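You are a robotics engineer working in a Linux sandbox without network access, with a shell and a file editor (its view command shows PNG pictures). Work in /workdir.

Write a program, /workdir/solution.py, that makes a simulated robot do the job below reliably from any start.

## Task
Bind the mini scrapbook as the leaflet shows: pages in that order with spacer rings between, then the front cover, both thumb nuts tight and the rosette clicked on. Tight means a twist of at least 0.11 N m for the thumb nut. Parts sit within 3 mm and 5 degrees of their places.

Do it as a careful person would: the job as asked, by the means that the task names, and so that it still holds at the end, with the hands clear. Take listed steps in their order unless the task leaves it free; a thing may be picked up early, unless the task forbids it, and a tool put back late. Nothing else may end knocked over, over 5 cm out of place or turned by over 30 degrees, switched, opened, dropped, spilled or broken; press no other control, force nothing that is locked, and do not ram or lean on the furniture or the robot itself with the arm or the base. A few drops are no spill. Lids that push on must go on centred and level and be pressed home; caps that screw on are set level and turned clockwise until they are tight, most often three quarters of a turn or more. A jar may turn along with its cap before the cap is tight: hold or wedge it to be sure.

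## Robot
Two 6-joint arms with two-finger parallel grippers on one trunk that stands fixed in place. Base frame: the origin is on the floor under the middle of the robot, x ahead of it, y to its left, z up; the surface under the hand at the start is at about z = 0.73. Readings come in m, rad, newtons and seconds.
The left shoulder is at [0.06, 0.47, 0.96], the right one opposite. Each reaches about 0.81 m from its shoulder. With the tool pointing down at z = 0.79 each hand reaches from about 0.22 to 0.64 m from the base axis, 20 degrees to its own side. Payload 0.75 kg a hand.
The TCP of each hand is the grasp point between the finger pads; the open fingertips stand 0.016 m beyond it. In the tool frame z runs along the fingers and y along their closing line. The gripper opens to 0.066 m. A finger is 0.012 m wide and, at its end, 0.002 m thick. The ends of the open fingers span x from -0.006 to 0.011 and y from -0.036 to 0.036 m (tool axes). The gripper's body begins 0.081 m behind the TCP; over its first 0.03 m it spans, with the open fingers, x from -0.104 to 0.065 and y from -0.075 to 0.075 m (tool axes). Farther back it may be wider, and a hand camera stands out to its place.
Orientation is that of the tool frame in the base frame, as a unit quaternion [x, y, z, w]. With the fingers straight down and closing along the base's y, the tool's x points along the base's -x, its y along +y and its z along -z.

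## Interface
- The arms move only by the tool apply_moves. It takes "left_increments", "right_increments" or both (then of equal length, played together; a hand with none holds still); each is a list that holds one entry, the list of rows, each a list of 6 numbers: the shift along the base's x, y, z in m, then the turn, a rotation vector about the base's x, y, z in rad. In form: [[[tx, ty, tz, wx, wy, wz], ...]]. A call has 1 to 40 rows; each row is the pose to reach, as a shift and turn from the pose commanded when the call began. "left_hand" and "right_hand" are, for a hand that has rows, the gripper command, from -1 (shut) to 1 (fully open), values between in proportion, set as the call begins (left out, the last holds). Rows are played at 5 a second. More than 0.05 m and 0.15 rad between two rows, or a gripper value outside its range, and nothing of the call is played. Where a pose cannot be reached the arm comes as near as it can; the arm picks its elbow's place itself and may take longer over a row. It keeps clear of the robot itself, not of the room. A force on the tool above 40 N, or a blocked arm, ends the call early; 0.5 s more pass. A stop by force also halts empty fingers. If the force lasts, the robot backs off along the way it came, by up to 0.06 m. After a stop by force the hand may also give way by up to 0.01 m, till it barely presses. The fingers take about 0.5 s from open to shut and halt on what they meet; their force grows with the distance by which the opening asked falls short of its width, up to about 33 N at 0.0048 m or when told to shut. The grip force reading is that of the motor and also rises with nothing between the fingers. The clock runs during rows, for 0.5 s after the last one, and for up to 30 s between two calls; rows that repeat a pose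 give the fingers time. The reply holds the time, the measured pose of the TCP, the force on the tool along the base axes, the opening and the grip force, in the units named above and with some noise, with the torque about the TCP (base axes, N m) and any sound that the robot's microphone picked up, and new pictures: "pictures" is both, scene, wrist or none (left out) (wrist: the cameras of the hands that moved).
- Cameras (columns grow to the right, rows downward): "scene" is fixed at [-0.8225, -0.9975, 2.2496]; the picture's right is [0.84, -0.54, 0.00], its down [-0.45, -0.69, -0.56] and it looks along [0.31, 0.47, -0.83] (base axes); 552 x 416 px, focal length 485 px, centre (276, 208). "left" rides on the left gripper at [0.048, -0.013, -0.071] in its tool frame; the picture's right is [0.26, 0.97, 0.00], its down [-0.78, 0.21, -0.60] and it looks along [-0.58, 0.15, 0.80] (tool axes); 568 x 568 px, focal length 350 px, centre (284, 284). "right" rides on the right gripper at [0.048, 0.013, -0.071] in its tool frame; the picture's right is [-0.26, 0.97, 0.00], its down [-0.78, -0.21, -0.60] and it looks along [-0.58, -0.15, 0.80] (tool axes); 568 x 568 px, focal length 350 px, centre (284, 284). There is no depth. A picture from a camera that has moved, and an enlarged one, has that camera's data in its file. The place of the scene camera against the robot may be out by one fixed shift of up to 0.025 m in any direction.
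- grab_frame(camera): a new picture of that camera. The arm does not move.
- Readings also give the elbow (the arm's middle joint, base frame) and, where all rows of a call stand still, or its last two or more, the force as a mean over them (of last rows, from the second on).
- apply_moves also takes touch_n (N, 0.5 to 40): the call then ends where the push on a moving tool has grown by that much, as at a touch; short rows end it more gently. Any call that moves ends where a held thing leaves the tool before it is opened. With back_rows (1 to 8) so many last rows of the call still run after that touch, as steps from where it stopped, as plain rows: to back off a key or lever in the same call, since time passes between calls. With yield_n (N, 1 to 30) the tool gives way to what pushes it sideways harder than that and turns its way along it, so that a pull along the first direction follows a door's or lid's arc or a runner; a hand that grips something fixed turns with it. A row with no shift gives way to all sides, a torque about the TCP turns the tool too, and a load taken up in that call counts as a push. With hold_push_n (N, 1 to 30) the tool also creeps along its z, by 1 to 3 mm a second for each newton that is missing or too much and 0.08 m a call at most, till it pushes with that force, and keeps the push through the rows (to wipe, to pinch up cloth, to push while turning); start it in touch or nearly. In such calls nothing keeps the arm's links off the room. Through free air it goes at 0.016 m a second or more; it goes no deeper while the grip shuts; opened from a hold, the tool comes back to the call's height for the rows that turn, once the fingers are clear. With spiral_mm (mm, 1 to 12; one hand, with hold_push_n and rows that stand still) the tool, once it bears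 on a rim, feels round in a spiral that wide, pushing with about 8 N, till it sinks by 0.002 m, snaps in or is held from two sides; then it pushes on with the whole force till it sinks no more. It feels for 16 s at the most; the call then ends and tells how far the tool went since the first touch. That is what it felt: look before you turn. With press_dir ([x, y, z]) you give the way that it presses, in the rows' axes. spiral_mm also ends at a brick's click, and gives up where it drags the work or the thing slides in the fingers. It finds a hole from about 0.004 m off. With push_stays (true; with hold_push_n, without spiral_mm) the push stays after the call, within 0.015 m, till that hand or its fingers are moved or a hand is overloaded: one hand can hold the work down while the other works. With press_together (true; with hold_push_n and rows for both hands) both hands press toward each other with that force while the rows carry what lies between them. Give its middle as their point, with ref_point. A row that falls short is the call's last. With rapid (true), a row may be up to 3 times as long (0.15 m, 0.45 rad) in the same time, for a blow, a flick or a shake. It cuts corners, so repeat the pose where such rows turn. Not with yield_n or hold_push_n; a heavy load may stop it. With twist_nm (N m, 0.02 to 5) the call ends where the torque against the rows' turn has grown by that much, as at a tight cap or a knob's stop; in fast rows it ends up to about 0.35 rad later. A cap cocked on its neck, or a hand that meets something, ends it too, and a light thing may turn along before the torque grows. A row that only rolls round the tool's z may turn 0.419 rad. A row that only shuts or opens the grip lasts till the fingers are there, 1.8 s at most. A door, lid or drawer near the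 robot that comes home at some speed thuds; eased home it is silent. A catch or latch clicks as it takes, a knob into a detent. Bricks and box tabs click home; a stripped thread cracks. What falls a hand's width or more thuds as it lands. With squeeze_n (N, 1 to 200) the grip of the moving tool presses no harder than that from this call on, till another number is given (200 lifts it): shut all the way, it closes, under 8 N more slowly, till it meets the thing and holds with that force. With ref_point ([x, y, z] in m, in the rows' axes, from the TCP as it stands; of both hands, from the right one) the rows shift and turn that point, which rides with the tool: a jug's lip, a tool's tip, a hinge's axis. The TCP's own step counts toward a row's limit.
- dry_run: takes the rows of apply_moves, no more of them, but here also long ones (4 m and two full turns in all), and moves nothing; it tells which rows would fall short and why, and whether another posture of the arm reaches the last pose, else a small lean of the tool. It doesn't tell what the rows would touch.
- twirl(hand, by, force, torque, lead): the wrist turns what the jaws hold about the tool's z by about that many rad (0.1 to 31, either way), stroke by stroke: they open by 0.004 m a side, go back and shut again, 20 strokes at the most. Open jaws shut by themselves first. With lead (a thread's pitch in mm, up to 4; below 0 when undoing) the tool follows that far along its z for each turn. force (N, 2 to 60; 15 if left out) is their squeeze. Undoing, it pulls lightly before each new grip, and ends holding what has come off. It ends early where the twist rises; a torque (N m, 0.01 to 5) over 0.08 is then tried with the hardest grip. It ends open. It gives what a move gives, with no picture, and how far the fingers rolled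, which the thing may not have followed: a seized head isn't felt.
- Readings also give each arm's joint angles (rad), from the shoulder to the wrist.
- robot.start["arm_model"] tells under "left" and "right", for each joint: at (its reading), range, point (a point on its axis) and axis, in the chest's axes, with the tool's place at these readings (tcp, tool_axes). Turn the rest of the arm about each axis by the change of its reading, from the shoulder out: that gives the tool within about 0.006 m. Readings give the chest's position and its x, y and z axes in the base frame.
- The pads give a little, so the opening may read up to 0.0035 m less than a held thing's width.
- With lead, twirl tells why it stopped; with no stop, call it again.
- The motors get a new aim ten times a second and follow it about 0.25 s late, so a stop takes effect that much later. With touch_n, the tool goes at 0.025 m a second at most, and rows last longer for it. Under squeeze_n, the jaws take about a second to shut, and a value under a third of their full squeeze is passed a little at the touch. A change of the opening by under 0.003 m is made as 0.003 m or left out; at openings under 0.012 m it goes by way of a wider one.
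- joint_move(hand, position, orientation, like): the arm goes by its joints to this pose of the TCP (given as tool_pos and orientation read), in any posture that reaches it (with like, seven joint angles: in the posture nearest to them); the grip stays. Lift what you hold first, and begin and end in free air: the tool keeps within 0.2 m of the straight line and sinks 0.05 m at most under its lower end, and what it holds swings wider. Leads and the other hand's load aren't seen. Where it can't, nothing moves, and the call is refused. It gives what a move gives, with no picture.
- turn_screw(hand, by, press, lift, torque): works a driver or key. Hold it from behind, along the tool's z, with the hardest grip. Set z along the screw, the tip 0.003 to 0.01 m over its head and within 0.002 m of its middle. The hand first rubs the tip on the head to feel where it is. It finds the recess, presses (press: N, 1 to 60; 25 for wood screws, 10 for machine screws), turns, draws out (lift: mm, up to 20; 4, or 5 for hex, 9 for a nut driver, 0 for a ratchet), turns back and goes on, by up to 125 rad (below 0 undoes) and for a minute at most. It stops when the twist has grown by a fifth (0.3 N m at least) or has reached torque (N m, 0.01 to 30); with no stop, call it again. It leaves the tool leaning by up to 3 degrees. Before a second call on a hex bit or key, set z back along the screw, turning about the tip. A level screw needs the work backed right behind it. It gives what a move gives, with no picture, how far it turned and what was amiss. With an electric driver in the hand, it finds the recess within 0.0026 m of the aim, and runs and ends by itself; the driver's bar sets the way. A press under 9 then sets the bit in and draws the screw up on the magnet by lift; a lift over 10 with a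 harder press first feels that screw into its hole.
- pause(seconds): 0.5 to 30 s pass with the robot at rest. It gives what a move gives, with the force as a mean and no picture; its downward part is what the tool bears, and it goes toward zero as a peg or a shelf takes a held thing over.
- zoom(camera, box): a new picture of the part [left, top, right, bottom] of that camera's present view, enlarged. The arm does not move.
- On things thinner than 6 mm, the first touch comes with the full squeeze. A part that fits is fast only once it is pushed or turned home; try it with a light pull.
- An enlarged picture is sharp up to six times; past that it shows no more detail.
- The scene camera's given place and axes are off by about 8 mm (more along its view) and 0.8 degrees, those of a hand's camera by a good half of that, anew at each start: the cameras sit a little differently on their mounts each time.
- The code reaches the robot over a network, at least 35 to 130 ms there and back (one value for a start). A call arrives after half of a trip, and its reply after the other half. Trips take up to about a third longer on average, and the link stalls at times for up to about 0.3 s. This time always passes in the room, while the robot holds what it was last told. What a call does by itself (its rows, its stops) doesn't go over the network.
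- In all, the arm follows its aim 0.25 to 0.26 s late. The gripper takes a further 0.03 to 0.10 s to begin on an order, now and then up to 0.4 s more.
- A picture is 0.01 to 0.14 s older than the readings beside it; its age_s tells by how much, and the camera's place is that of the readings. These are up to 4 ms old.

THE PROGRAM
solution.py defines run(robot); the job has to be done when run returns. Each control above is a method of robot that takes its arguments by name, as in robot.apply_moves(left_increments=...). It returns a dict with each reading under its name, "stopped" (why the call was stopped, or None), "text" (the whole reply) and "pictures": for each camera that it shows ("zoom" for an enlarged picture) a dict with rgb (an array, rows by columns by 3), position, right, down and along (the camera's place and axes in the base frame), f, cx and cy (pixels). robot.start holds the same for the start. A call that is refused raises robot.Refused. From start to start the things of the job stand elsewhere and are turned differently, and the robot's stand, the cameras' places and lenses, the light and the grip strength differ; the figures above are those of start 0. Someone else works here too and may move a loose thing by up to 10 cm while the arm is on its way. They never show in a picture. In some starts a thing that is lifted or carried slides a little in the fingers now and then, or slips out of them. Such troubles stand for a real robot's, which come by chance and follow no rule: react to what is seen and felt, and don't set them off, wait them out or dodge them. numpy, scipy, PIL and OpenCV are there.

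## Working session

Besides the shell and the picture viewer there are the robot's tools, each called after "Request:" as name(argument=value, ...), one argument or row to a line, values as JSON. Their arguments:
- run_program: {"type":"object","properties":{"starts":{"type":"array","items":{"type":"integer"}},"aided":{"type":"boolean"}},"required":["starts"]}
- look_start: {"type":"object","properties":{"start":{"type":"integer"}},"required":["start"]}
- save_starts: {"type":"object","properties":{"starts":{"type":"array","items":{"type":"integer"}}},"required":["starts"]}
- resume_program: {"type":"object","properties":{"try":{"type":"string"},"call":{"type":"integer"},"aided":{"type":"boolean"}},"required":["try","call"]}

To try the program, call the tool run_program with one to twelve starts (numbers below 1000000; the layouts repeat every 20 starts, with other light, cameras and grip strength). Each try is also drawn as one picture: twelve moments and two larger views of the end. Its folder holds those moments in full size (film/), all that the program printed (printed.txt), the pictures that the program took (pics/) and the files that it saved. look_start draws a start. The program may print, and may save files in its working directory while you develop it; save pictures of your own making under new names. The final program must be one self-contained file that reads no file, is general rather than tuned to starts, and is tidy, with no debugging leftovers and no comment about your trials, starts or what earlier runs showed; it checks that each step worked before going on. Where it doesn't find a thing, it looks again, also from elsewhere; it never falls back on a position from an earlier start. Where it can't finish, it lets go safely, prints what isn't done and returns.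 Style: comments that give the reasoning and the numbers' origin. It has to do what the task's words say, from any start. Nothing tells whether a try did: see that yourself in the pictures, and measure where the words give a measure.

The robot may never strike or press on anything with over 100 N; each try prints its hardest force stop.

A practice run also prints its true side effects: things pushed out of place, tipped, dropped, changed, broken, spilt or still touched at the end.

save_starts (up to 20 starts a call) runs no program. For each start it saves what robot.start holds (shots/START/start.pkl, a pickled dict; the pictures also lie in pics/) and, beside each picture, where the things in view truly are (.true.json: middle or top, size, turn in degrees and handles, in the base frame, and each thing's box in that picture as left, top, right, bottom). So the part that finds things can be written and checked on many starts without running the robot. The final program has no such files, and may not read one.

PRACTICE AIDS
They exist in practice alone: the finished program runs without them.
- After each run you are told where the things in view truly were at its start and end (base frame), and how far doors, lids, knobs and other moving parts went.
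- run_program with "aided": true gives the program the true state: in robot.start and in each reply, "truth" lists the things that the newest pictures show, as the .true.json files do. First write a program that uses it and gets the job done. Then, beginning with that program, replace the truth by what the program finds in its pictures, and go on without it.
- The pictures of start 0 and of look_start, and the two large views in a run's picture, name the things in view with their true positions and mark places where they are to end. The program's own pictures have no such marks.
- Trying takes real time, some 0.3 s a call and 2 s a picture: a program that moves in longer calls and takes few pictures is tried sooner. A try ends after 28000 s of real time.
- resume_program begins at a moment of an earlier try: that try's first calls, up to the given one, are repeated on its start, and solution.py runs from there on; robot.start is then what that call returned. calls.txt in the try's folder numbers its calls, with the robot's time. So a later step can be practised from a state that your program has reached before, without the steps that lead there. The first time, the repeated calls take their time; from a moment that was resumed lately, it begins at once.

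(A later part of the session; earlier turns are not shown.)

```bash
cd /workdir; cat dev/hook.py; echo ------; cat dev/x15.py; echo ------; cat dev/x22.py; echo -----; cat dev/fin.py; echo -----; cat dev/t78.py; echo ----; cat dev/t75.py; cat build.sh
```

```text
import pickle, time, sys, types, traceback
np.set_printoptions(precision=1, suppress=True, linewidth=200)
LOG=open('log.txt','w',buffering=1); NOW=[0.0]; SEENT={}; NP=[0]
def log(*a): print('%6.1f'%NOW[0],*a,file=LOG)
def trace(tag, shift, turn, arm): log('  ',arm.side[0], tag, shift*1000, '%.1f'%np.degrees(turn), *((arm.force,'w %.1f lead %.1f'%(arm.width*1e3,arm.lead*1e3),[(np.round(np.array(t[1])*1e3).astype(int).tolist(),t[3]) for t in truth(arm.reply) if t[0]=='rosette' and getattr(arm.load,'name','')=='rosette']) if tag[:3]!='see' else ''))
def err(arm, goal=None):
    g = arm.aim if goal is None else goal; t = arm.tool
    return np.r_[(t[:3,3]-g[:3,3])*1000, np.degrees(rotvec(t[:3,:3]@g[:3,:3].T))]
def save(job, name):
    r = job.robot; job.robot = job.left.robot = job.right.robot = None
    pickle.dump(job, open(name, 'wb')); job.robot = job.left.robot = job.right.robot = r
def truth(rep):
    T = rep.get('truth') or []; T = T if isinstance(T, list) else T['things']
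    return [(t['name'].split()[-1], t['centre'], t.get('yaw'), t.get('tilt')) for t in T if 'centre' in t]
_m = sys.modules['sol'] = types.ModuleType('sol')
for _k, _v in list(globals().items()):
    if isinstance(_v, type) and _v.__module__ == __name__: _v.__module__ = 'sol'; setattr(_m, _k, _v)
def load_job(robot, name):
    job = pickle.load(open(name, 'rb')); job.robot = job.left.robot = job.right.robot = robot; return job
_learn = Calibration.learn
def learn(self, angles, fit):
    before = None if angles is None else self.tool(angles)
    _learn(self, angles, fit)
    if angles is not None: log('look sup %.2f n %d shift' % (fit.support, fit.count), (self.tool(angles)[:3,3]-before[:3,3])*1000)
Calibration.learn = learn
_read = Arm.read
def read(self, reply):
    _read(self, reply); NOW[0]=reply['time_s']
    for l in reply.get('text','').split('\n'):
        if not l.startswith(('stops so far','time_s','left_','right_','chest')) and 'joints allow' not in l and l.strip() and reply is not self.robot.start: log('TEXT', l[:260])
Arm.read = read
_view = Arm.view
def view(self, picture):
    v=_view(self,picture); NP[0]+=1
    ok,jpg=cv2.imencode('.jpg',v.rgb[...,::-1],[cv2.IMWRITE_JPEG_QUALITY,97])
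    pickle.dump(dict(side=self.side,jpg=jpg,f=v.focal,c=v.centre,angles=self.angles,tool=self.tool,cam=self.camera,width=self.width,grey=self.grey,held=getattr(self,'held',None),t=NOW[0]),open('views.pkl','ab'))
    log('PIC',NP[0]-1); return v
Arm.view=view
class Spy:
    def __init__(s,r,limit=3600): s.n=0; s.t0=time.time(); s.limit=limit; s.r=r; s.start=r.start; s.Refused=r.Refused; s.last=[]
    def __getattr__(s,k):
        f=getattr(s.r,k)
        def g(**kw):
            s.n+=1
            if time.time()-s.t0>s.limit or s.n>4000: log('WATCHDOG'); raise KeyboardInterrupt
            rep=f(**kw)
            if k in('grab_frame','zoom'):
                s.last=T=truth(rep)
                new=[t for t in T if t[0] in('page','ring','cover','nut','rosette','board','leaflet') and (t[0],tuple(t[1]),t[2],t[3]) not in SEENT]
                for t in new: SEENT[t[0],tuple(t[1]),t[2],t[3]]=1
                if new: log('TRUTH',' '.join('%s(%d,%d,%d|%d|%d)'%(t[0],*np.round(np.array(t[1])*1e3),t[2] or 0,t[3] or 0) for t in new))
            return rep
        return g
def wrap(cls,name):
    f=getattr(cls,name)
    def g(self,*a,**k):
        log('>',name,*[getattr(x,'name',getattr(x,'side','')) for x in a]); r=f(self,*a,**k)
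        if name=='plan': log('  plan',r[0].side,'lean %.0f slide %.0f'%(np.degrees(r[1]),r[2]*1e3),'at',a[0].place[:3,3]*1e3,'yaw %.0f tilt %.0f'%(np.degrees(yaw_of(a[0].place)),np.degrees(tilt_of(a[0].place))))
        elif name in('take','thread','seated','tighten','click'): log('<',name,r)
        return r
    setattr(cls,name,g)
for _n in ('plan','pick','take','thread','put_down','lower','seated','nudge','regrip','search','stack','mount','release','screw','tighten','click'):
    if hasattr(Job,_n): wrap(Job,_n)
_sw=Arm.set_width
def sw(self,w,**k): _sw(self,w,**k); log('  width %.1f -> %.1f force %.1f'%(w*1e3,self.width*1e3,self.reply[self.side+'_grasp_force']))
Arm.set_width=sw

def nuts(rep): return [(*np.round(np.array(t[1])*1e3).astype(int).tolist(),int(t[2]),t[3]) for t in truth(rep) if t[0]=='nut' and t[1][2]>.77]
def trace2(tag,A,centre):
    T=A.tool; m=apply(T,PAD)-centre; c=np.cross(T[:3,1],EZ)
    log(tag,'%.1f %.1f z%.1f'%(m@c*1e3,m@T[:3,1]*1e3,m[2]*1e3),'az %.0f lean %.0f'%(np.degrees(np.arctan2(c[1],c[0])),180-np.degrees(tilt_of(T))),'w %.1f g %.0f'%(A.width*1e3,A.reply[A.side+'_grasp_force']),'tw %.2f'%A.twist,'e',np.round((A.command-A.angles)*1e3).astype(int),nuts(A.reply))
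for _n in ('stance',): wrap(Job,_n)

def trace3(push,point,A):
    T=A.tool; J=A.calibration.effects(A.angles,np.zeros(3)); W=np.r_[A.force,A.reply[A.side+'_moment']]
    W=np.r_[A.calibration.base[:3,:3]@W[:3],A.calibration.base[:3,:3]@W[3:]]
    log('press',push,apply(T,point)*1e3,'F',A.force,'e',np.round((A.command-A.angles)*1e3).astype(int),'tau',np.round(J@W,2).tolist(),'w %.1f'%(A.width*1e3),[(np.round(np.array(t[1])*1e3).astype(int).tolist(),t[3]) for t in truth(A.reply) if t[0] in('rosette','cover')])
for _n in ('run_down',): wrap(Job,_n)
import os
START=int(os.getcwd().split('start')[-1]) if 'start' in os.getcwd() else 0
BOARD=np.array([*next(c for c,ks in (((433,-20),(0,)),((383,-70),(1,4,8,11,17,19)),((383,-20),(2,3,5,7,12,13,14)),((483,-70),(6,9,16)),((433,-70),(10,)),((483,-20),(15,)),((433,30),(18,))) if START%20 in ks),748])
------
def book(A): return ' '.join('%d:%d,%d|%d|%d'%(round(t[1][2]*1e3),round(t[1][0]*1e3),round(t[1][1]*1e3),t[2],t[3]) for t in sorted(truth(A.reply),key=lambda t:t[1][2]) if t[0] in('page','cover'))
_sq=Job.square
def square(self):
    log('> square'); sw,mv=Arm.set_width,Arm.move
    def sw2(A,w,**k): sw(A,w,**k); log('   BOOK',book(A),'pad',apply(A.tool,PAD)*1e3)
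    def mv2(A,*a,**k): r=mv(A,*a,**k); log('   MOVE',book(A),'pad',apply(A.tool,PAD)*1e3,'lean %.0f'%(180-np.degrees(tilt_of(A.tool)))); return r
    Arm.set_width,Arm.move=sw2,mv2
    self.robot.grab_frame(camera='scene')
    _sq(self)
    Arm.set_width,Arm.move=sw,mv; log('< square')
Job.square=square
def run(robot):
    robot=Spy(robot,13000); job=Job(robot)
    try:
        job.bind(); print('bound')
    except Exception: log(traceback.format_exc()); print(traceback.format_exc()[-200:])
    job.withdraw(); save(job,'job.pkl')
    import resource; print('cpu %.0f'%time.process_time(),'MB',resource.getrusage(0).ru_maxrss//1024,'real %.0f'%(time.time()-robot.t0))
------
def book(A): return ' '.join('%d:%d,%d|%d|%d'%(round(t[1][2]*1e3),round(t[1][0]*1e3),round(t[1][1]*1e3),t[2],t[3]) for t in sorted(truth(A.reply),key=lambda t:t[1][2]) if t[0] in('page','cover'))
_sq=Job.square
def square(self):
    log('> square'); sw,mv=Arm.set_width,Arm.move
    def sw2(A,w,**k): sw(A,w,**k); log('   BOOK',book(A),'pad',apply(A.tool,PAD)*1e3)
    def mv2(A,*a,**k): r=mv(A,*a,**k); log('   MOVE',book(A),'pad',apply(A.tool,PAD)*1e3,'lean %.0f'%(180-np.degrees(tilt_of(A.tool)))); return r
    Arm.set_width,Arm.move=sw2,mv2
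    self.robot.grab_frame(camera='scene')
    _sq(self)
    Arm.set_width,Arm.move=sw,mv; log('< square')
Job.square=square
def run(robot):
    robot=Spy(robot,13000); job=Job(robot)
    first=TRIES[0].copy(); cx=Job.coax; mo=Job.mount; sc=Job.screw; done=[]
    def coax(self,arm):
        TRIES[0]=first; r=cx(self,arm); robot.grab_frame(camera=arm.side); log('COAX',r); return r
    def mount(self,part):
        if part not in done:
            done.append(part); a=(START%4*2+len(done)*3+START%2)*np.pi/4
            TRIES[0]=2.0*MM*np.array([np.cos(a),np.sin(a),0]); log('OFFSET',TRIES[0]*1e3)
        r=mo(self,part); TRIES[0]=first; return r
    def screw(self,nut):
        if nut is self.nuts[START%2]: nut.droop=nut.droop-(0,0,.007); log('DROOP')
        sc(self,nut)
    Job.coax,Job.mount,Job.screw=coax,mount,screw
    try:
        job.bind(); print('bound')
    except Exception: log(traceback.format_exc()); print(traceback.format_exc()[-200:])
    job.withdraw(); robot.grab_frame(camera='scene')
    Job.coax,Job.mount,Job.screw=cx,mo,sc; save(job,'job.pkl')
-----
# final offsets of the sheets from the book's nominal centre, from TRUTH lines (last seen per layer)
import glob,re,sys,numpy as np
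def board(s): return next(c for c,ks in (((433,-20),(0,)),((383,-70),(1,4,8,11,17,19)),((383,-20),(2,3,5,7,12,13,14)),((483,-70),(6,9,16)),((433,-70),(10,)),((483,-20),(15,)),((433,30),(18,))) if s%20 in ks)
for f in sorted(sum((glob.glob('/workdir/runs/%s_start*/log.txt'%r) for r in sys.argv[1:]),[])):
    s=int(f.split('start')[1].split('/')[0]); c=np.array(board(s))+(45,-5); st={}; snap={}
    def show(): return ' '.join('%d,%d|%d'%st[z] if z in st else '-' for z in (755,764,773,782,791,799))
    for l in open(f):
        if '> screw' in l and 'sq' not in snap: snap['sq']=show()
        if 'TRUTH' in l:
            for n,x,y,z,a,t in re.findall(r'(page|cover)\((-?\d+),(-?\d+),(\d+)\|(-?\d+)\|(\d+)\)',l):
                if abs(int(x)-c[0])<12 and abs(int(y)-c[1])<12: st[int(z)]=(int(x)-c[0],int(y)-c[1],int(a)+90)
    print(f.split('/')[-2],'| squared:',snap.get('sq'),'| end:',show(),'| worst %.1f'%max([np.hypot(*st[z][:2]) for z in (755,764,773,782,791,799) if z in st] or [0]))
-----
import glob,re,sys,numpy as np
def board(s): return next(c for c,ks in (((433,-20),(0,)),((383,-70),(1,4,8,11,17,19)),((383,-20),(2,3,5,7,12,13,14)),((483,-70),(6,9,16)),((433,-70),(10,)),((483,-20),(15,)),((433,30),(18,))) if s%20 in ks)
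for f in sorted(sum((glob.glob('/workdir/runs/%s_start*/log.txt'%r) for r in sys.argv[1:]),[])):
    s=int(f.split('start')[1].split('/')[0]); c=np.array(board(s))+(45,-5); cur=None; out=[]; zs=[]; ros=None
    for l in open(f):
        if 'TRUTH' in l:
            for x,y,z,a,t in re.findall(r'cover\((-?\d+),(-?\d+),(\d+)\|(-?\d+)\|(\d+)\)',l):
                if int(z)>=798 and int(z)<=800: cur='%d,%d|%d'%(int(x)-c[0],int(y)-c[1],int(a)+90)
            for x,y,z in re.findall(r'rosette\((-?\d+),(-?\d+),(808)',l): ros=int(x)-c[0]
        m=re.search(r'799:(-?\d+),(-?\d+)\|(-?\d+)',l)
        if m: cur='%d,%d|%d'%(int(m[1])-c[0],int(m[2])-c[1],int(m[3])+90)
        m=re.search(r'(back|turn) \S+ \S+ z(\S+)',l)
        if m: zs.append(float(m[2]))
        if '> screw' in l or '> mount rosette' in l:
            out.append(('(n%d zmin %.0f) '%(len(zs)//2,min(zs)) if out and zs else '')+str(cur)); zs=[]
    print(f.split('/')[-2],'L%-2d'%(s%20),'  '.join(out[:3]),' end',cur,'ros',ros)
----
import glob,re,collections,sys,numpy as np
pat=re.compile(r'(back|turn) (\S+) (\S+) z(\S+) az (\S+) lean (\S+) w (\S+) g (\S+) tw (\S+) e \[(.*?)\]')
runs=[]; cnt=collections.Counter(); S=collections.defaultdict(list)
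for f in sorted(glob.glob('/workdir/runs/0[345]*_start*/log.txt')):
    if int(f.split('/')[-2][:3])<int(sys.argv[1]): continue
    mode=None; cur=[]; b=None
    for l in open(f):
        if '> run_down' in l: mode='run'
        if '> tighten' in l: mode='tight'
        m=pat.search(l)
        if not m: continue
        if m[1]=='back': b=m; continue
        if b is None: continue
        B=np.array([float(x) for x in b.groups()[1:4]]); A=np.array([float(x) for x in m.groups()[1:4]]); w=float(m[7])
        kind='open' if w>22 else 'collar' if w<14.5 else 'ok'; cnt[mode,kind]+=1; S[mode,kind].append(np.r_[B,A])
        if kind!='ok': cur.append((kind,B,A,b[10],m[10],b[5],m[5]))
        elif cur: runs.append((len(cur),f.split('/')[-2],mode,cur)); cur=[]
print(cnt); print(collections.Counter((r[2],r[0]) for r in runs))
np.set_printoptions(precision=1,suppress=True)
for k,v in S.items(): print(k,np.mean(v,0),np.std(v,0))
for r in sorted(runs,key=lambda r:-r[0])[:int(sys.argv[2])]:
    print(r[1],r[2])
    for c in r[3]: print('   ',*c)
#!/bin/sh
cd /workdir
if [ -n "$1" ]; then cat src/[a-z]_*.py dev/hook.py "$@" > solution.py
else cat src/[a-z]_*.py | grep -v '^ *trace[23]\?(' > solution.py; fi
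python3 -m py_compile solution.py
```

```bash
cd /workdir; cp -r src dev/src_s14; grep -n -E '> (stance|run_down|tighten|screw|square)|< (tighten|square)|back |turn |TEXT|DROOP' runs/055_start1008/log.txt | sed -n '/run_down/,$p' | cut -c1-150 | sed -n 1,150p
```

```text
954: 605.3 > run_down thumb nut
982: 625.2    r see back cover 0.88 [-0.4 -0.1  0.3] 0.1
999: 636.2 > stance right thumb nut
1006: 645.5  back -0.8 -1.1 z0.5 az 118 lean 12 w 27.9 g 0 tw 0.02 e [ -3 -21   9  13  -4 -16] [(446, -19, 809, 79, 0)]
1007: 648.1 turn -0.8 -0.5 z-2.2 az -19 lean 12 w 16.1 g 26 tw 0.01 e [  6 -20  29 -12 -10  23] [(446, -19, 808, -41, 0)]
1008: 650.4  back -1.0 -1.5 z-3.7 az 118 lean 11 w 27.9 g 0 tw 0.01 e [ -4 -28   8  16   5 -15] [(446, -20, 809, -42, 0)]
1009: 653.0 turn -1.1 -0.9 z-3.7 az -19 lean 12 w 15.8 g 25 tw -0.02 e [  4 -22  26 -10 -10  19] [(445, -19, 809, -176, 1)]
1010: 655.4  back 3.7 1.6 z-5.5 az 119 lean 12 w 27.9 g 0 tw -0.05 e [ -7 -30   2   2   9  -8] [(447, -20, 808, -177, 0)]
1011: 657.6 turn 1.8 1.9 z1.2 az -19 lean 12 w 27.9 g 0 tw -0.00 e [  6 -34  33 -12 -19  20] [(447, -20, 808, -177, 0)]
1012: 659.8  back -2.8 -0.0 z-4.3 az 118 lean 10 w 27.9 g 0 tw 0.04 e [ -4 -36   6  13   4 -16] [(447, -20, 808, -177, 0)]
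1013: 662.4 turn -1.4 -1.4 z-2.5 az -19 lean 11 w 15.8 g 25 tw -0.03 e [  2 -30  32 -16 -15  20] [(446, -20, 810, 49, 1)]
1014: 664.6  back -1.6 0.0 z-5.0 az 118 lean 11 w 27.9 g 0 tw -0.01 e [ -3 -37   3  10   9 -13] [(447, -20, 808, 49, 0)]
1015: 667.2 turn -1.8 -1.5 z-1.7 az -19 lean 11 w 15.8 g 25 tw 0.03 e [  2 -29  30 -21 -17  28] [(445, -20, 811, -86, 3)]
1016: 669.5  back -1.6 0.9 z-4.7 az 118 lean 11 w 27.9 g 0 tw 0.03 e [ -2 -43  12   9  -4 -13] [(447, -19, 808, -86, 0)]
1017: 672.4 turn -0.4 -0.6 z-4.8 az -19 lean 12 w 15.8 g 25 tw 0.03 e [  0 -32  22  -9 -11  12] [(447, -20, 808, 138, 1)]
1018: 674.6  back -0.6 -0.5 z-3.4 az 118 lean 11 w 27.9 g 0 tw 0.05 e [ -3 -45  16  10  -1 -16] [(448, -20, 807, 138, 0)]
1019: 677.4 turn 0.5 -0.6 z-2.9 az -19 lean 12 w 15.8 g 25 tw 0.05 e [  4 -37  35 -17 -21  16] [(446, -20, 808, 3, 1)]
1020: 679.6  back -0.6 0.1 z-5.0 az 118 lean 10 w 27.9 g 0 tw 0.02 e [ -5 -43   4  15  10 -17] [(447, -20, 807, 4, 0)]
1021: 682.4 turn -0.8 -1.1 z-2.2 az -19 lean 12 w 16.1 g 25 tw -0.02 e [  2 -39  37 -16 -28  17] [(446, -20, 810, -132, 3)]
1022: 684.8  back 0.5 2.4 z-5.5 az 118 lean 11 w 27.9 g 0 tw -0.00 e [ -6 -47   7  10   0  -8] [(447, -19, 807, -131, 0)]
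1023: 687.1 turn 5.1 1.6 z2.0 az -19 lean 13 w 27.9 g 0 tw 0.03 e [  5 -50  37  -9 -25  15] [(447, -19, 807, -131, 0)]
1024: 689.4  back -1.2 -1.3 z-3.3 az 118 lean 12 w 27.9 g 0 tw -0.00 e [ -3 -53  20  11  -3 -12] [(447, -19, 807, -131, 0)]
1025: 692.2 turn 1.2 -0.4 z-3.1 az -19 lean 13 w 16.1 g 25 tw 0.01 e [  4 -42  32 -18 -20  18] [(447, -20, 807, 93, 1)]
1026: 694.5  back -1.3 0.8 z-5.1 az 118 lean 11 w 27.9 g 0 tw -0.03 e [ -3 -45  -2  12   8  -7] [(447, -20, 806, 94, 0)]
1027: 697.0 turn 6.0 2.0 z1.1 az -19 lean 14 w 27.9 g 0 tw 0.03 e [  5 -53  34  -6 -23  17] [(447, -20, 806, 94, 0)]
1028: 699.4  back -0.3 1.1 z-4.8 az 107 lean 7 w 27.9 g 0 tw 0.00 e [ -4 -51  10   9  -7  -6] [(447, -20, 806, 94, 0)]
1029: 701.7 turn -1.4 -1.0 z-3.3 az -7 lean 8 w 15.8 g 26 tw 0.06 e [ -1 -41  26 -10 -18  15] [(445, -20, 808, -29, 2)]
1030: 703.8  back -0.4 -0.1 z-5.2 az 107 lean 8 w 27.9 g 0 tw 0.00 e [ -4 -52  11  11  -4 -11] [(447, -19, 806, -29, 0)]
1031: 705.8 turn 4.8 0.6 z-1.4 az -7 lean 9 w 27.9 g 0 tw -0.04 e [  5 -55  30  -9 -19  19] [(447, -19, 806, -29, 0)]
1032: 707.8  back 1.9 0.6 z-5.1 az 107 lean 8 w 27.9 g 0 tw 0.03 e [ -8 -48   2  14   6 -17] [(447, -20, 806, -29, 0)]
1033: 709.8 turn 4.4 -1.0 z-1.3 az -7 lean 9 w 27.9 g 0 tw -0.05 e [  7 -48  16 -11 -15  23] [(447, -20, 806, -29, 0)]
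1034: 711.8  back -1.6 -0.4 z-2.9 az 107 lean 8 w 27.9 g 0 tw 0.02 e [ -3 -44   3  10  -1 -11] [(447, -20, 806, -29, 0)]
1035: 714.0 turn -0.4 -1.0 z-1.7 az -7 lean 8 w 17.0 g 25 tw -0.05 e [ -1 -34  19 -12 -13  18] [(447, -20, 807, -144, 1)]
1036: 716.2  back 0.0 -0.6 z-4.1 az 107 lean 8 w 27.9 g 0 tw -0.02 e [ -4 -50  11   9  -2  -5] [(448, -20, 806, -145, 0)]
1037: 718.4 turn 0.4 -0.9 z-3.2 az -7 lean 8 w 16.1 g 24 tw -0.05 e [  1 -39  23 -15 -14  23] [(446, -20, 807, 105, 1)]
1038: 720.5  back -0.4 -1.3 z-0.8 az 107 lean 8 w 27.9 g 0 tw -0.03 e [ -4 -43   8  14  -1 -14] [(447, -20, 806, 105, 0)]
1039: 722.7 turn 1.6 -0.4 z0.2 az -7 lean 9 w 17.0 g 25 tw -0.01 e [  1 -37  31 -10 -20  19] [(447, -19, 807, -12, 1)]
1040: 724.7  back -0.6 -1.0 z-3.9 az 107 lean 8 w 27.9 g 0 tw 0.02 e [ -2 -49   9   9   1 -10] [(448, -20, 805, -12, 0)]
1041: 727.0 turn 0.3 -0.6 z-3.6 az -8 lean 8 w 15.8 g 25 tw -0.01 e [  2 -40  24 -13 -14  12] [(447, -20, 806, -121, 1)]
1042: 729.0  back -0.2 -1.0 z-4.4 az 107 lean 8 w 27.9 g 0 tw 0.03 e [ -2 -51  11   8   1  -9] [(448, -20, 805, -121, 0)]
1043: 731.3 turn 0.2 -0.9 z-3.9 az -8 lean 9 w 17.0 g 25 tw -0.04 e [  1 -41  26 -10 -17  12] [(446, -20, 806, 123, 1)]
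1044: 733.4  back 0.1 -0.3 z-3.9 az 107 lean 7 w 27.9 g 0 tw 0.02 e [ -3 -50  11   9   0 -11] [(447, -20, 805, 123, 0)]
1045: 735.5 turn 1.5 -0.0 z-3.7 az -7 lean 9 w 15.8 g 25 tw -0.03 e [  4 -41  27 -14 -20  21] [(447, -19, 806, 15, 1)]
1046: 737.6  back -0.3 0.5 z-4.9 az 107 lean 7 w 27.9 g 0 tw 0.02 e [ -4 -51   9  11  -1 -12] [(448, -20, 805, 14, 0)]
1047: 739.8 turn 0.2 0.0 z-2.4 az -7 lean 8 w 17.0 g 25 tw -0.02 e [  3 -37  23 -14 -20  22] [(446, -19, 807, -102, 2)]
1049: 741.0 > run_down thumb nut
1078: 758.1    r see back cover 0.79 [ 0.8 -0.1  0.3] 0.1
1095: 767.8    r see back cover 0.16 [ 0.8 -0.1  0. ] 0.0
1106: 776.5 > stance right thumb nut
1114: 786.6  back -0.1 -1.3 z-0.6 az 121 lean 4 w 27.9 g 0 tw 0.02 e [ -1 -21   5   5   2 -10] [(410, -19, 809, 79, 0)]
1115: 789.0 turn -1.5 -0.6 z-1.9 az -16 lean 3 w 17.0 g 25 tw -0.03 e [  1 -19  26  -7 -13  18] [(409, -19, 809, -57, 1)]
1116: 791.3  back -1.1 -0.1 z-5.5 az 121 lean 3 w 27.9 g 0 tw -0.04 e [ -2 -33  10   9  -2 -15] [(409, -19, 808, -57, 0)]
1117: 793.5 turn 1.3 -1.1 z-3.3 az -16 lean 4 w 27.9 g 0 tw -0.04 e [  4 -34  19  -3 -18  18] [(409, -19, 809, -57, 0)]
1118: 795.7  back 0.1 0.7 z-4.6 az 121 lean 2 w 27.9 g 0 tw 0.01 e [ -2 -38  12   7  -4 -10] [(409, -19, 809, -57, 0)]
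1119: 798.1 turn -2.4 -1.8 z-4.7 az -16 lean 3 w 17.0 g 25 tw 0.00 e [  2 -29  23  -9 -11  20] [(408, -20, 809, 166, 0)]
1120: 800.3  back -2.3 0.6 z-5.7 az 121 lean 2 w 27.9 g 0 tw -0.01 e [  0 -37   2  10   5 -10] [(408, -20, 808, 166, 0)]
1121: 802.5 turn 1.1 -0.8 z-2.7 az -16 lean 4 w 27.9 g 0 tw -0.01 e [  4 -35   8  -3  -6  14] [(408, -20, 808, 166, 0)]
1122: 804.8  back 1.1 1.0 z-3.6 az 121 lean 2 w 27.9 g 0 tw 0.02 e [ -2 -37  -2   7  10 -11] [(408, -20, 808, 166, 0)]
1123: 807.2 turn -1.5 -1.0 z-3.6 az -16 lean 3 w 17.0 g 25 tw 0.02 e [  5 -32  17 -11  -3  19] [(408, -19, 808, 28, 1)]
1124: 809.4  back 1.4 -0.2 z-1.8 az 121 lean 2 w 27.9 g 0 tw 0.01 e [ -3 -42  10   6   3 -13] [(409, -19, 808, 28, 0)]
1125: 811.8 turn -1.7 -1.6 z-1.9 az -16 lean 3 w 17.0 g 26 tw 0.04 e [  4 -32  18  -9 -11  23] [(407, -20, 808, -112, 1)]
1126: 814.1  back 1.1 -0.0 z-1.9 az 121 lean 2 w 27.9 g 0 tw -0.03 e [ -3 -45  12   7   1  -7] [(408, -20, 808, -112, 0)]
1127: 816.5 turn -0.7 -0.6 z-2.5 az -16 lean 4 w 16.4 g 25 tw 0.01 e [  4 -34  18  -7  -7  23] [(409, -19, 807, 106, 0)]
1128: 818.8  back -0.3 0.9 z-1.1 az 121 lean 2 w 27.6 g 0 tw 0.01 e [ -2 -41   5   6   2  -8] [(409, -19, 807, 105, 0)]
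1129: 821.2 turn -1.1 -0.1 z-1.7 az -16 lean 4 w 16.1 g 26 tw -0.02 e [  3 -32  15  -8  -4  18] [(410, -19, 807, -38, 0)]
1130: 823.4  back -0.5 0.5 z0.9 az 121 lean 2 w 27.9 g 0 tw -0.02 e [ -1 -42  14   7  -8 -10] [(410, -19, 807, -38, 0)]
1131: 825.8 turn -1.1 0.4 z0.1 az -16 lean 4 w 15.8 g 25 tw -0.01 e [  3 -33  21  -9  -9  23] [(410, -19, 807, -173, 0)]
1132: 828.2  back 0.4 0.6 z1.8 az 121 lean 2 w 27.9 g 0 tw -0.01 e [ -2 -39  10   5  -6  -3] [(410, -19, 807, -174, 0)]
1133: 830.6 turn -0.2 -0.3 z1.4 az -16 lean 4 w 15.8 g 24 tw 0.05 e [  3 -27  16  -6  -7  18] [(409, -19, 807, 51, 0)]
1134: 832.9  back 1.6 -0.0 z0.7 az 121 lean 2 w 27.9 g 0 tw 0.01 e [ -5 -39   8   7   1 -15] [(410, -19, 806, 51, 0)]
1135: 835.3 turn 0.8 -0.2 z0.3 az -16 lean 4 w 15.8 g 25 tw -0.01 e [  5 -28  14  -8  -3  23] [(410, -19, 806, -84, 0)]
1136: 837.5  back -0.5 0.3 z-1.7 az 121 lean 2 w 27.9 g 0 tw 0.04 e [ -3 -42   6   8   1 -11] [(410, -19, 806, -84, 0)]
1137: 839.9 turn -1.4 -0.3 z-2.6 az -16 lean 4 w 16.1 g 25 tw -0.03 e [  3 -35  20 -10 -10  22] [(409, -19, 806, 141, 1)]
1138: 842.1  back 1.0 -0.2 z-1.0 az 121 lean 2 w 27.9 g 0 tw -0.02 e [ -4 -45  12   8   0 -12] [(410, -19, 806, 141, 0)]
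1139: 844.5 turn -0.5 0.3 z-1.9 az -16 lean 4 w 15.8 g 24 tw -0.04 e [  2 -37  24  -9 -11  15] [(409, -18, 806, 6, 1)]
1140: 846.9  back -0.8 1.6 z-4.3 az 121 lean 2 w 27.9 g 0 tw -0.02 e [ -2 -44  -1   6   6  -3] [(410, -19, 805, 6, 0)]
1141: 849.4 turn -3.5 -1.5 z-4.0 az -16 lean 4 w 16.1 g 25 tw -0.02 e [  0 -35  12 -12  -9   9] [(408, -20, 806, -129, 0)]
1142: 851.6  back 0.2 0.1 z-1.6 az 121 lean 2 w 27.9 g 0 tw 0.02 e [ -4 -44   6   9   2 -11] [(408, -20, 805, -129, 0)]
1143: 854.0 turn -0.5 -0.3 z-2.1 az -16 lean 5 w 16.1 g 26 tw -0.02 e [  1 -34  15  -8  -7  18] [(410, -19, 805, 96, 0)]
1144: 856.3  back -1.2 0.1 z-4.5 az 121 lean 2 w 27.9 g 0 tw 0.02 e [ -1 -46  -1   7  11 -10] [(410, -19, 805, 96, 0)]
1145: 858.7 turn -2.3 -1.3 z-4.8 az -16 lean 5 w 16.1 g 25 tw -0.03 e [  2 -37  10 -16  -8  22] [(409, -20, 805, -39, 0)]
1146: 860.7  back 0.3 -1.3 z-0.8 az 98 lean 2 w 27.9 g 0 tw -0.03 e [ -2 -44   9   7   0 -12] [(409, -20, 805, -39, 0)]
1147: 862.7 turn -0.7 -0.3 z-2.5 az 7 lean 2 w 17.0 g 25 tw -0.02 e [  0 -38  21  -8 -15  17] [(409, -19, 804, -132, 0)]
1149: 863.9 > square
1211: 908.2    r see back cover 0.00 [ 0. -0.  0.] 0.0
1213: 908.2 < square
1214: 908.2 DROOP
1215: 908.2 > screw thumb nut
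1216: 908.2 > stance right thumb nut
1223: 916.4 > tighten right thumb nut
1224: 918.3  back 3.3 -3.0 z18.9 az 76 lean 6 w 27.0 g 0 tw -0.01 e [ -1 -32  28   5 -17  -2] [(447, -20, 804, -102, 0), (409, -19, 804, -132, 0)]
1225: 922.5 turn 5.6 0.5 z10.6 az 7 lean 8 w 27.0 g 0 tw -0.00 e [  4 -47  30  -2 -17  12] [(447, -20, 804, -102, 0), (409, -19, 804, -132, 0)]
1226: 924.7  back -0.3 0.3 z-5.5 az 76 lean 5 w 26.7 g 0 tw -0.01 e [ -3 -48  16   8  -2  -6] [(447, -20, 804, -102, 0), (409, -19, 804, -132, 0)]
1227: 929.3 turn 2.8 -0.7 z-3.4 az 7 lean 7 w 27.0 g 0 tw 0.03 e [  4 -49  24  -3 -11  11] [(447, -19, 804, -102, 0), (409, -19, 804, -132, 0)]
1228: 931.6  back -1.0 1.8 z-5.4 az 76 lean 5 w 26.7 g 0 tw -0.03 e [ -4 -50   9   6   0  -6] [(447, -19, 804, -102, 0), (409, -19, 804, -132, 0)]
1229: 936.6 turn 0.4 -2.3 z-3.3 az 7 lean 7 w 27.0 g 0 tw -0.01 e [  3 -53  22  -2 -21  10] [(447, -19, 804, -102, 0), (409, -19, 804, -132, 0)]
1230: 938.8  back -2.1 0.0 z-5.1 az 75 lean 5 w 27.0 g 0 tw 0.01 e [ -2 -53  14   7  -9  -6] [(447, -19, 804, -102, 0), (409, -19, 804, -132, 0)]
1231: 943.0 turn 1.9 -1.6 z-2.5 az 7 lean 7 w 27.0 g 0 tw 0.02 e [  3 -53  22  -5 -17  10] [(447, -19, 804, -102, 0), (409, -19, 804, -132, 0)]
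1233: 944.0 > stance right thumb nut
1244: 957.8  back 2.3 -1.5 z12.2 az 76 lean 7 w 27.9 g 0 tw 0.00 e [ -3 -22   9   8  -9  -5] [(447, -19, 804, -102, 0), (409, -19, 804, -132, 0)]
1245: 962.4 turn 7.0 2.6 z11.0 az 7 lean 10 w 27.9 g 0 tw 0.03 e [  4 -32  24  -3 -18  12] [(447, -19, 804, -102, 0), (409, -19, 804, -132, 0)]
1246: 964.9  back 1.8 -0.5 z1.1 az 76 lean 7 w 27.9 g 0 tw 0.01 e [ -4 -33  19   9 -10  -2] [(447, -19, 804, -102, 0), (409, -19, 804, -132, 0)]
1247: 969.5 turn 1.3 -0.0 z0.9 az 7 lean 9 w 17.0 g 25 tw 0.01 e [  2 -21  25  -2 -19  12] [(448, -19, 804, -169, 0), (410, -19, 805, -132, 0)]
1248: 971.7  back -0.8 -0.9 z-5.1 az 81 lean 7 w 27.9 g 0 tw 0.00 e [ -1 -42  17   9  -8  -9] [(447, -19, 804, -169, 0), (409, -19, 804, -132, 0)]
1249: 975.1 turn 3.3 0.1 z-4.5 az 13 lean 9 w 27.9 g 0 tw 0.01 e [  3 -39  11  -2  -8  12] [(447, -19, 804, -169, 0), (409, -19, 804, -132, 0)]
1250: 977.4  back 0.2 0.5 z-0.4 az 81 lean 7 w 27.9 g 0 tw -0.01 e [ -3 -42  23   9 -16  -7] [(447, -19, 804, -169, 0), (409, -19, 804, -132, 0)]
1251: 982.8 turn 0.4 0.1 z-0.7 az 13 lean 8 w 15.8 g 25 tw 0.00 e [  3 -30  29  -5 -20  13] [(448, -19, 804, 125, 0), (410, -19, 804, -132, 0)]
1252: 985.2  back 0.9 -0.2 z0.3 az 87 lean 8 w 27.9 g 0 tw -0.04 e [ -3 -37  13   9  -3  -7] [(448, -19, 804, 125, 0), (410, -19, 804, -132, 0)]
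1253: 989.5 TEXT stopped in row 10 (right hand): the torque grew by the amount asked; the commanded pose is now the measured one
1254: 990.3 turn -1.0 0.7 z0.0 az 50 lean 6 w 16.7 g 25 tw 0.02 e [  0 -15  -7   0   1   1] [(446, -20, 804, 87, 0), (408, -20, 804, -132, 0)]
1255: 991.5  back -0.1 1.3 z-0.1 az 64 lean 6 w 27.9 g 0 tw -0.03 e [ -3 -34   6   3 -14 -11] [(447, -20, 804, 87, 0), (409, -20, 804, -132, 0)]
1256: 994.3 TEXT stopped in row 6 (right hand): the torque grew by the amount asked; the commanded pose is now the measured one
1257: 995.1 turn -0.7 0.8 z0.1 az 44 lean 6 w 15.8 g 25 tw -0.00 e [  0 -15  -6   0   0   0] [(446, -20, 804, 68, 0), (408, -20, 804, -132, 0)]
1258: 996.7  back -0.6 1.1 z0.0 az 64 lean 6 w 27.9 g 0 tw -0.01 e [ -5 -25 -11   7   7 -10] [(446, -20, 804, 68, 0), (408, -20, 804, -132, 0)]
1259: 999.5 TEXT stopped in row 6 (right hand): the torque grew by the amount asked; the commanded pose is now the measured one
1260:1000.3 turn -2.5 0.6 z-0.7 az 42 lean 6 w 15.8 g 25 tw -0.02 e [  0 -16  -6   0   0   3] [(446, -20, 804, 65, 0), (408, -20, 804, -132, 0)]
1261:1001.7  back -0.7 0.5 z1.9 az 64 lean 7 w 27.9 g 0 tw 0.02 e [ -2 -21 -13   1   4  -6] [(446, -20, 804, 65, 0), (408, -20, 804, -132, 0)]
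1262:1004.1 turn -0.7 -0.2 z0.3 az 41 lean 7 w 15.8 g 25 tw 0.08 e [  2  -9 -10  -4  10  12] [(447, -20, 804, 64, 0), (409, -19, 804, -132, 0)]
1263:1005.7  back -0.7 -0.4 z3.6 az 69 lean 7 w 27.9 g 0 tw -0.01 e [  0 -16 -15  -1   3   0] [(447, -20, 804, 64, 0), (409, -19, 804, -132, 0)]
1264:1007.7 turn -0.7 -0.2 z3.1 az 46 lean 6 w 16.1 g 25 tw -0.00 e [  2 -11   6  -6  -8   3] [(448, -20, 804, 64, 0), (410, -19, 804, -132, 0)]
1265:1008.9  back 1.4 0.1 z3.4 az 52 lean 7 w 27.9 g 0 tw -0.04 e [ -2 -18 -13   3  -2  -7] [(448, -20, 804, 64, 0), (410, -19, 804, -132, 0)]
1266:1011.1 TEXT stopped in row 6 (right hand): the torque grew by the amount asked; the commanded pose is now the measured one
1267:1011.9 turn 1.2 0.3 z3.5 az 36 lean 7 w 15.8 g 24 tw 0.01 e [  0 -16  -5   0   0   4] [(447, -20, 804, 59, 0), (409, -19, 804, -132, 0)]
1268:1011.9 < tighten True
1274:1014.7    r see back cover 0.00 [-0. -0.  0.] 0.0
1276:1014.7 > screw thumb nut
1277:1014.7 > stance right thumb nut
1284:1022.0 > tighten right thumb nut
1285:1023.5  back 0.8 -0.3 z9.8 az 78 lean 3 w 27.6 g 0 tw -0.02 e [ -2 -15 -16   2   6  -9] [(447, -20, 804, 59, 0), (409, -19, 804, -132, 0)]
1286:1026.9 turn 4.3 0.7 z11.1 az 10 lean 4 w 27.6 g 0 tw 0.00 e [  3 -16  -5  -2   0   9] [(447, -20, 804, 59, 0), (409, -19, 804, -132, 0)]
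1287:1029.2  back 2.5 -0.2 z7.7 az 78 lean 3 w 27.6 g 0 tw 0.03 e [ -3 -15  -3   2  -2  -3] [(447, -20, 804, 59, 0), (409, -19, 804, -132, 0)]
1288:1034.6 turn 4.9 1.6 z4.1 az 9 lean 4 w 27.6 g 0 tw 0.00 e [  4 -19  -3  -6   7   4] [(447, -20, 804, 59, 0), (409, -19, 804, -132, 0)]
1289:1036.8  back 1.4 -1.1 z0.5 az 78 lean 3 w 27.6 g 0 tw -0.00 e [ -2 -17  -8   3  10  -8] [(447, -20, 804, 59, 0), (409, -19, 804, -132, 0)]
1290:1040.8 turn 0.1 -0.1 z-0.5 az 10 lean 4 w 15.8 g 25 tw 0.01 e [-2 -6  1 -2  3  6] [(447, -20, 804, 59, 0), (409, -19, 804, 166, 0)]
1291:1043.0  back -0.5 -1.0 z0.4 az 84 lean 3 w 27.9 g 0 tw -0.00 e [  0 -18  -7   2   4  -6] [(447, -20, 804, 59, 0), (409, -19, 804, 166, 0)]
1292:1047.8 turn -1.2 0.0 z-0.5 az 15 lean 3 w 16.7 g 25 tw 0.08 e [-3 -5  0 -3 -8  4] [(447, -20, 804, 59, 0), (409, -19, 804, 98, 0)]
1293:1050.0  back -1.2 -0.6 z2.1 az 89 lean 3 w 27.9 g 0 tw 0.01 e [ -1 -14  -3   4  -1  -7] [(447, -20, 804, 59, 0), (409, -19, 804, 98, 0)]
1294:1054.2 TEXT stopped in row 9 (right hand): the torque grew by the amount asked; the commanded pose is now the measured one
1295:1055.0 turn -0.9 -0.0 z0.4 az 53 lean 3 w 15.8 g 25 tw 0.06 e [  0 -15  -6   0   0   0] [(448, -20, 804, 59, 0), (410, -19, 804, 75, 0)]
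1296:1056.5  back 1.1 0.1 z2.5 az 67 lean 3 w 27.9 g 0 tw 0.01 e [ -3 -13  -8   2  -8  -5] [(448, -20, 804, 59, 0), (410, -19, 804, 75, 0)]
1297:1058.6 turn 2.1 -0.1 z2.3 az 44 lean 3 w 15.8 g 25 tw 0.11 e [ 0 -4  8 -3 -3 13] [(448, -20, 804, 59, 0), (410, -19, 804, 68, 0)]
1298:1060.0  back -0.1 0.5 z-0.1 az 72 lean 3 w 27.6 g 0 tw 0.03 e [ -4 -14 -12   2   3 -12] [(448, -20, 804, 59, 0), (410, -19, 804, 67, 0)]
1299:1062.4 turn -0.2 -0.2 z-1.2 az 50 lean 3 w 16.7 g 25 tw 0.05 e [ 0 -7  5 -3 -5 13] [(448, -20, 804, 59, 0), (410, -19, 804, 60, 0)]
1300:1063.6  back -0.5 -0.2 z-2.2 az 55 lean 3 w 27.6 g 0 tw -0.00 e [ -2 -16 -16   1   8  -3] [(448, -20, 804, 59, 0), (410, -19, 804, 60, 0)]
1301:1066.0 turn -1.4 -0.1 z-2.3 az 33 lean 3 w 15.8 g 25 tw 0.16 e [ 0 -9  4 -6 -9 15] [(448, -20, 804, 59, 0), (410, -19, 804, 57, 0)]
1302:1067.5  back 0.1 0.6 z-0.4 az 55 lean 3 w 27.9 g 0 tw 0.02 e [ -4 -16 -12   4   5  -6] [(448, -20, 804, 59, 0), (410, -19, 804, 56, 0)]
1303:1070.0 turn 0.4 -0.1 z-1.7 az 33 lean 3 w 15.8 g 25 tw 0.07 e [-1 -9  2  1  0  9] [(448, -20, 804, 59, 0), (410, -19, 804, 55, 0)]
1304:1071.5  back -0.6 1.4 z-0.1 az 61 lean 2 w 27.9 g 0 tw 0.01 e [ -5 -17 -10   3  -1 -14] [(448, -20, 804, 59, 0), (410, -19, 804, 55, 0)]
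1305:1073.9 turn -0.1 -0.2 z-1.3 az 38 lean 3 w 16.1 g 25 tw -0.03 e [ 0 -9  3 -3 -3  0] [(448, -20, 804, 59, 0), (410, -19, 804, 54, 0)]
1306:1075.4  back -0.8 -0.7 z-1.1 az 66 lean 3 w 28.2 g 0 tw 0.01 e [ -2 -17 -15   4   5  -9] [(448, -20, 804, 59, 0), (410, -19, 804, 54, 0)]
```

```bash
cd /workdir; sed -n 260,330p src/b_vision.py; python3 dev/fin.py 055; python3 dev/t78.py 055
```

```text
    def hold(self, sign):
        return (self.foot + self.top) / 2 * EZ, 0.0

    def edges(self, eye):
        return np.concatenate([
            circle(self.top * EZ, self.radius), circle(self.top * EZ, self.bore, count=12),
            flanks(self.foot * EZ, self.radius, self.top - self.foot, eye),
            near_side(circle(self.foot * EZ, self.radius, trust=0.3), eye)])

    def footprint(self, points):
        away = np.linalg.norm(points, axis=-1) - self.radius
        inner, outer = away < -MM, (away > 4 * MM) & (away < 9 * MM)
        return inner / inner.sum() - 0.7 * outer / outer.sum()


class Ring(Disc):
    radius, foot, top, bore = 0.0075, 0.0, RING, 0.003
    depth, squeeze = 5 * MM, 30

    def __init__(self, place):
        super().__init__("spacer ring", "wood", place)


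class Nut(Disc):
    """A 16-sided brass nut on a collar 3 mm high."""
    radius, foot, top, bore = 0.0089, 0.003, 0.011, 0.0027
    pitch, travel = 0.0008, 0.0048
    give = 3.3 * MM     # the collar reads 4.5 mm less than the flats
    depth, squeeze, entry, catches = 5 * MM, 30, 3.5 * MM, True

    def __init__(self):
        super().__init__("thumb nut", "yellow")
        self.stance = None          # the arm's joints with the open jaws round it
        self.droop = np.zeros(3)    # how far from their aim the pads come to turn it
        self.drift = np.zeros(3)    # how their aim must move for each flat, for them not to

    @property
    def waist(self):
        """Where the pads turn it; their lowest corner then clears the cover by 3 mm."""
        return apply(self.seat, 8.5 * MM * EZ)


class Rosette(Disc):
    """A soft rose on a brass socket; its ragged outline averages to a circle 12 mm up."""
    radius, foot, top = 0.0145, 0.006, 0.014
    depth, entry, hover, catches = 7 * MM, 3 * MM, 0.034, True
    # Under 8 N the jaws close slowly, so it does not squirt out of them; it squashes to 21 mm.
    squeeze, give = 5, 0.011
    clamp = 0.022   # the opening for a firm grip that cannot crush it
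    roughness, shows_depth, proof = 6 * MM, False, Thing.proof

    def __init__(self):
        super().__init__("rosette", "red")
        self.width, self.opening = 0.0265, 0.042

    def edges(self, eye):
        return circle(0.012 * EZ, self.radius, 2 * self.filter, 48)   # it is a dark red


class Stud(Thing):
    """The brass stud on the front cover that takes the rosette."""

    def __init__(self):
        super().__init__("stud", "yellow")
        self.boxes = [box((0, 0), MM, MM, 0, STUD_HEIGHT - MM)]

    def edges(self, eye):
        shaded = 3 * self.filter    # the hand's shadow leaves a third of the light
        return np.concatenate([far_side(circle(2.8 * MM * EZ, STUD_RADIUS, shaded), eye),
                               near_side(circle(0 * EZ, STUD_RADIUS, shaded), eye),
055_start1008 | squared: -1,0|0 -1,0|-1 -2,0|-2 0,1|-1 0,1|-1 0,0|-1 | end: -1,0|0 0,0|-1 -1,0|-1 -1,1|0 0,1|-1 -1,0|0 | worst 1.4
055_start1010 | squared: 0,0|-1 -1,1|-1 0,0|1 0,1|1 -1,0|0 -1,0|0 | end: 0,0|-1 -1,0|-2 0,0|1 -1,0|0 -1,0|-1 -1,1|1 | worst 1.4
055_start461 | squared: 0,0|1 -1,1|0 -1,1|0 -1,1|1 -1,1|0 0,0|0 | end: 0,-1|-1 0,1|0 0,1|0 -1,1|0 -1,1|1 -1,0|1 | worst 1.4
055_start464 | squared: -1,0|0 -1,0|-2 -2,0|-2 -1,0|-1 -2,0|-1 0,-1|0 | end: 0,0|-1 -2,1|-3 -2,1|-3 -2,1|-2 -3,1|-2 -1,0|-1 | worst 3.2
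055_start466 | squared: 0,-1|-2 -2,1|-1 0,1|0 0,1|0 0,1|0 -2,0|-1 | end: 0,0|-2 1,0|-1 0,0|-1 0,0|1 0,0|-1 2,-1|1 | worst 2.2
055_start467 | squared: 0,1|1 -1,2|0 0,2|1 -1,1|0 -1,2|1 -1,1|1 | end: 0,0|0 0,1|0 0,2|0 0,1|0 0,1|0 -1,1|0 | worst 2.0
055_start469 | squared: 0,0|-1 0,1|-1 0,1|-1 0,1|0 -2,1|0 1,0|2 | end: 0,-1|-1 -1,0|-1 0,1|-1 -1,0|-1 0,1|1 2,-1|1 | worst 2.2
055_start472 | squared: -1,2|0 -2,2|0 -1,2|0 -2,2|-1 -1,2|0 -1,2|0 | end: -1,0|0 -1,1|0 -1,2|0 -2,1|0 -2,1|0 -2,1|0 | worst 2.2
055_start475 | squared: -1,1|0 0,2|1 0,1|2 0,1|0 0,1|2 0,1|2 | end: -1,0|-1 0,1|0 0,1|2 0,1|2 -1,1|0 -2,-1|0 | worst 2.2
055_start476 | squared: -1,0|0 -3,0|-2 -2,1|-1 -1,1|1 0,0|1 1,0|3 | end: 0,0|-2 -2,0|-3 -2,1|-3 -1,1|-1 0,1|0 0,0|0 | worst 2.2
055_start478 | squared: 0,1|0 -1,1|-1 -1,2|0 0,2|0 -1,2|0 -1,1|-1 | end: 0,1|0 -1,1|-1 -1,2|0 -1,2|1 -1,1|0 -2,1|0 | worst 2.2
055_start479 | squared: 0,1|1 -1,1|0 0,0|0 -3,0|-1 0,1|2 1,0|2 | end: 0,0|-1 -1,0|-1 -1,0|-1 -1,0|-2 -1,1|0 -2,0|-2 | worst 2.0
055_start1008 L8  0,0|-1  (n14 zmin -6) -1,0|-1  (n12 zmin -2) -1,1|0  end -1,0|0 ros -2
055_start1010 L10 -1,0|0  (n12 zmin -1) -1,1|1  (n8 zmin -1) -1,1|1  end -2,0|0 ros -2
055_start461 L1  0,0|0  (n6 zmin -3) -1,0|0  (n8 zmin 1) -1,0|0  end -1,0|1 ros 1
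055_start464 L4  0,-1|0  (n8 zmin -2) -1,0|-1  (n11 zmin -2) -1,0|-1  end -1,0|-1 ros -2
055_start466 L6  0,0|0  (n13 zmin -3) 1,-1|3  (n8 zmin -3) 2,-1|1  end 2,-1|1 ros 3
055_start467 L7  0,1|1  (n8 zmin -5) -1,2|0  (n6 zmin 1) -1,1|0  end -1,1|0 ros -1
055_start469 L9  1,0|2  (n8 zmin -4) 2,0|1  (n7 zmin -2) 2,0|1  end 2,-1|1 ros 3
055_start472 L12 -1,1|0  (n9 zmin -3) -1,1|0  (n7 zmin -3) -2,1|0  end -3,0|0 ros -2
055_start475 L15 0,1|2  (n6 zmin -4) 0,1|2  (n6 zmin -1) -1,-1|1  end -2,-1|0 ros -2
055_start476 L16 1,0|3  (n6 zmin -3) 0,1|1  (n10 zmin -4) 0,0|0  end 0,0|0 ros 0
055_start478 L18 -1,1|0  (n7 zmin -2) -2,1|0  (n7 zmin -1) -2,1|0  end -2,1|0 ros -1
055_start479 L19 1,0|2  (n6 zmin -5) -2,0|-1  (n7 zmin -1) -2,0|-1  end -2,0|-2 ros -4
```

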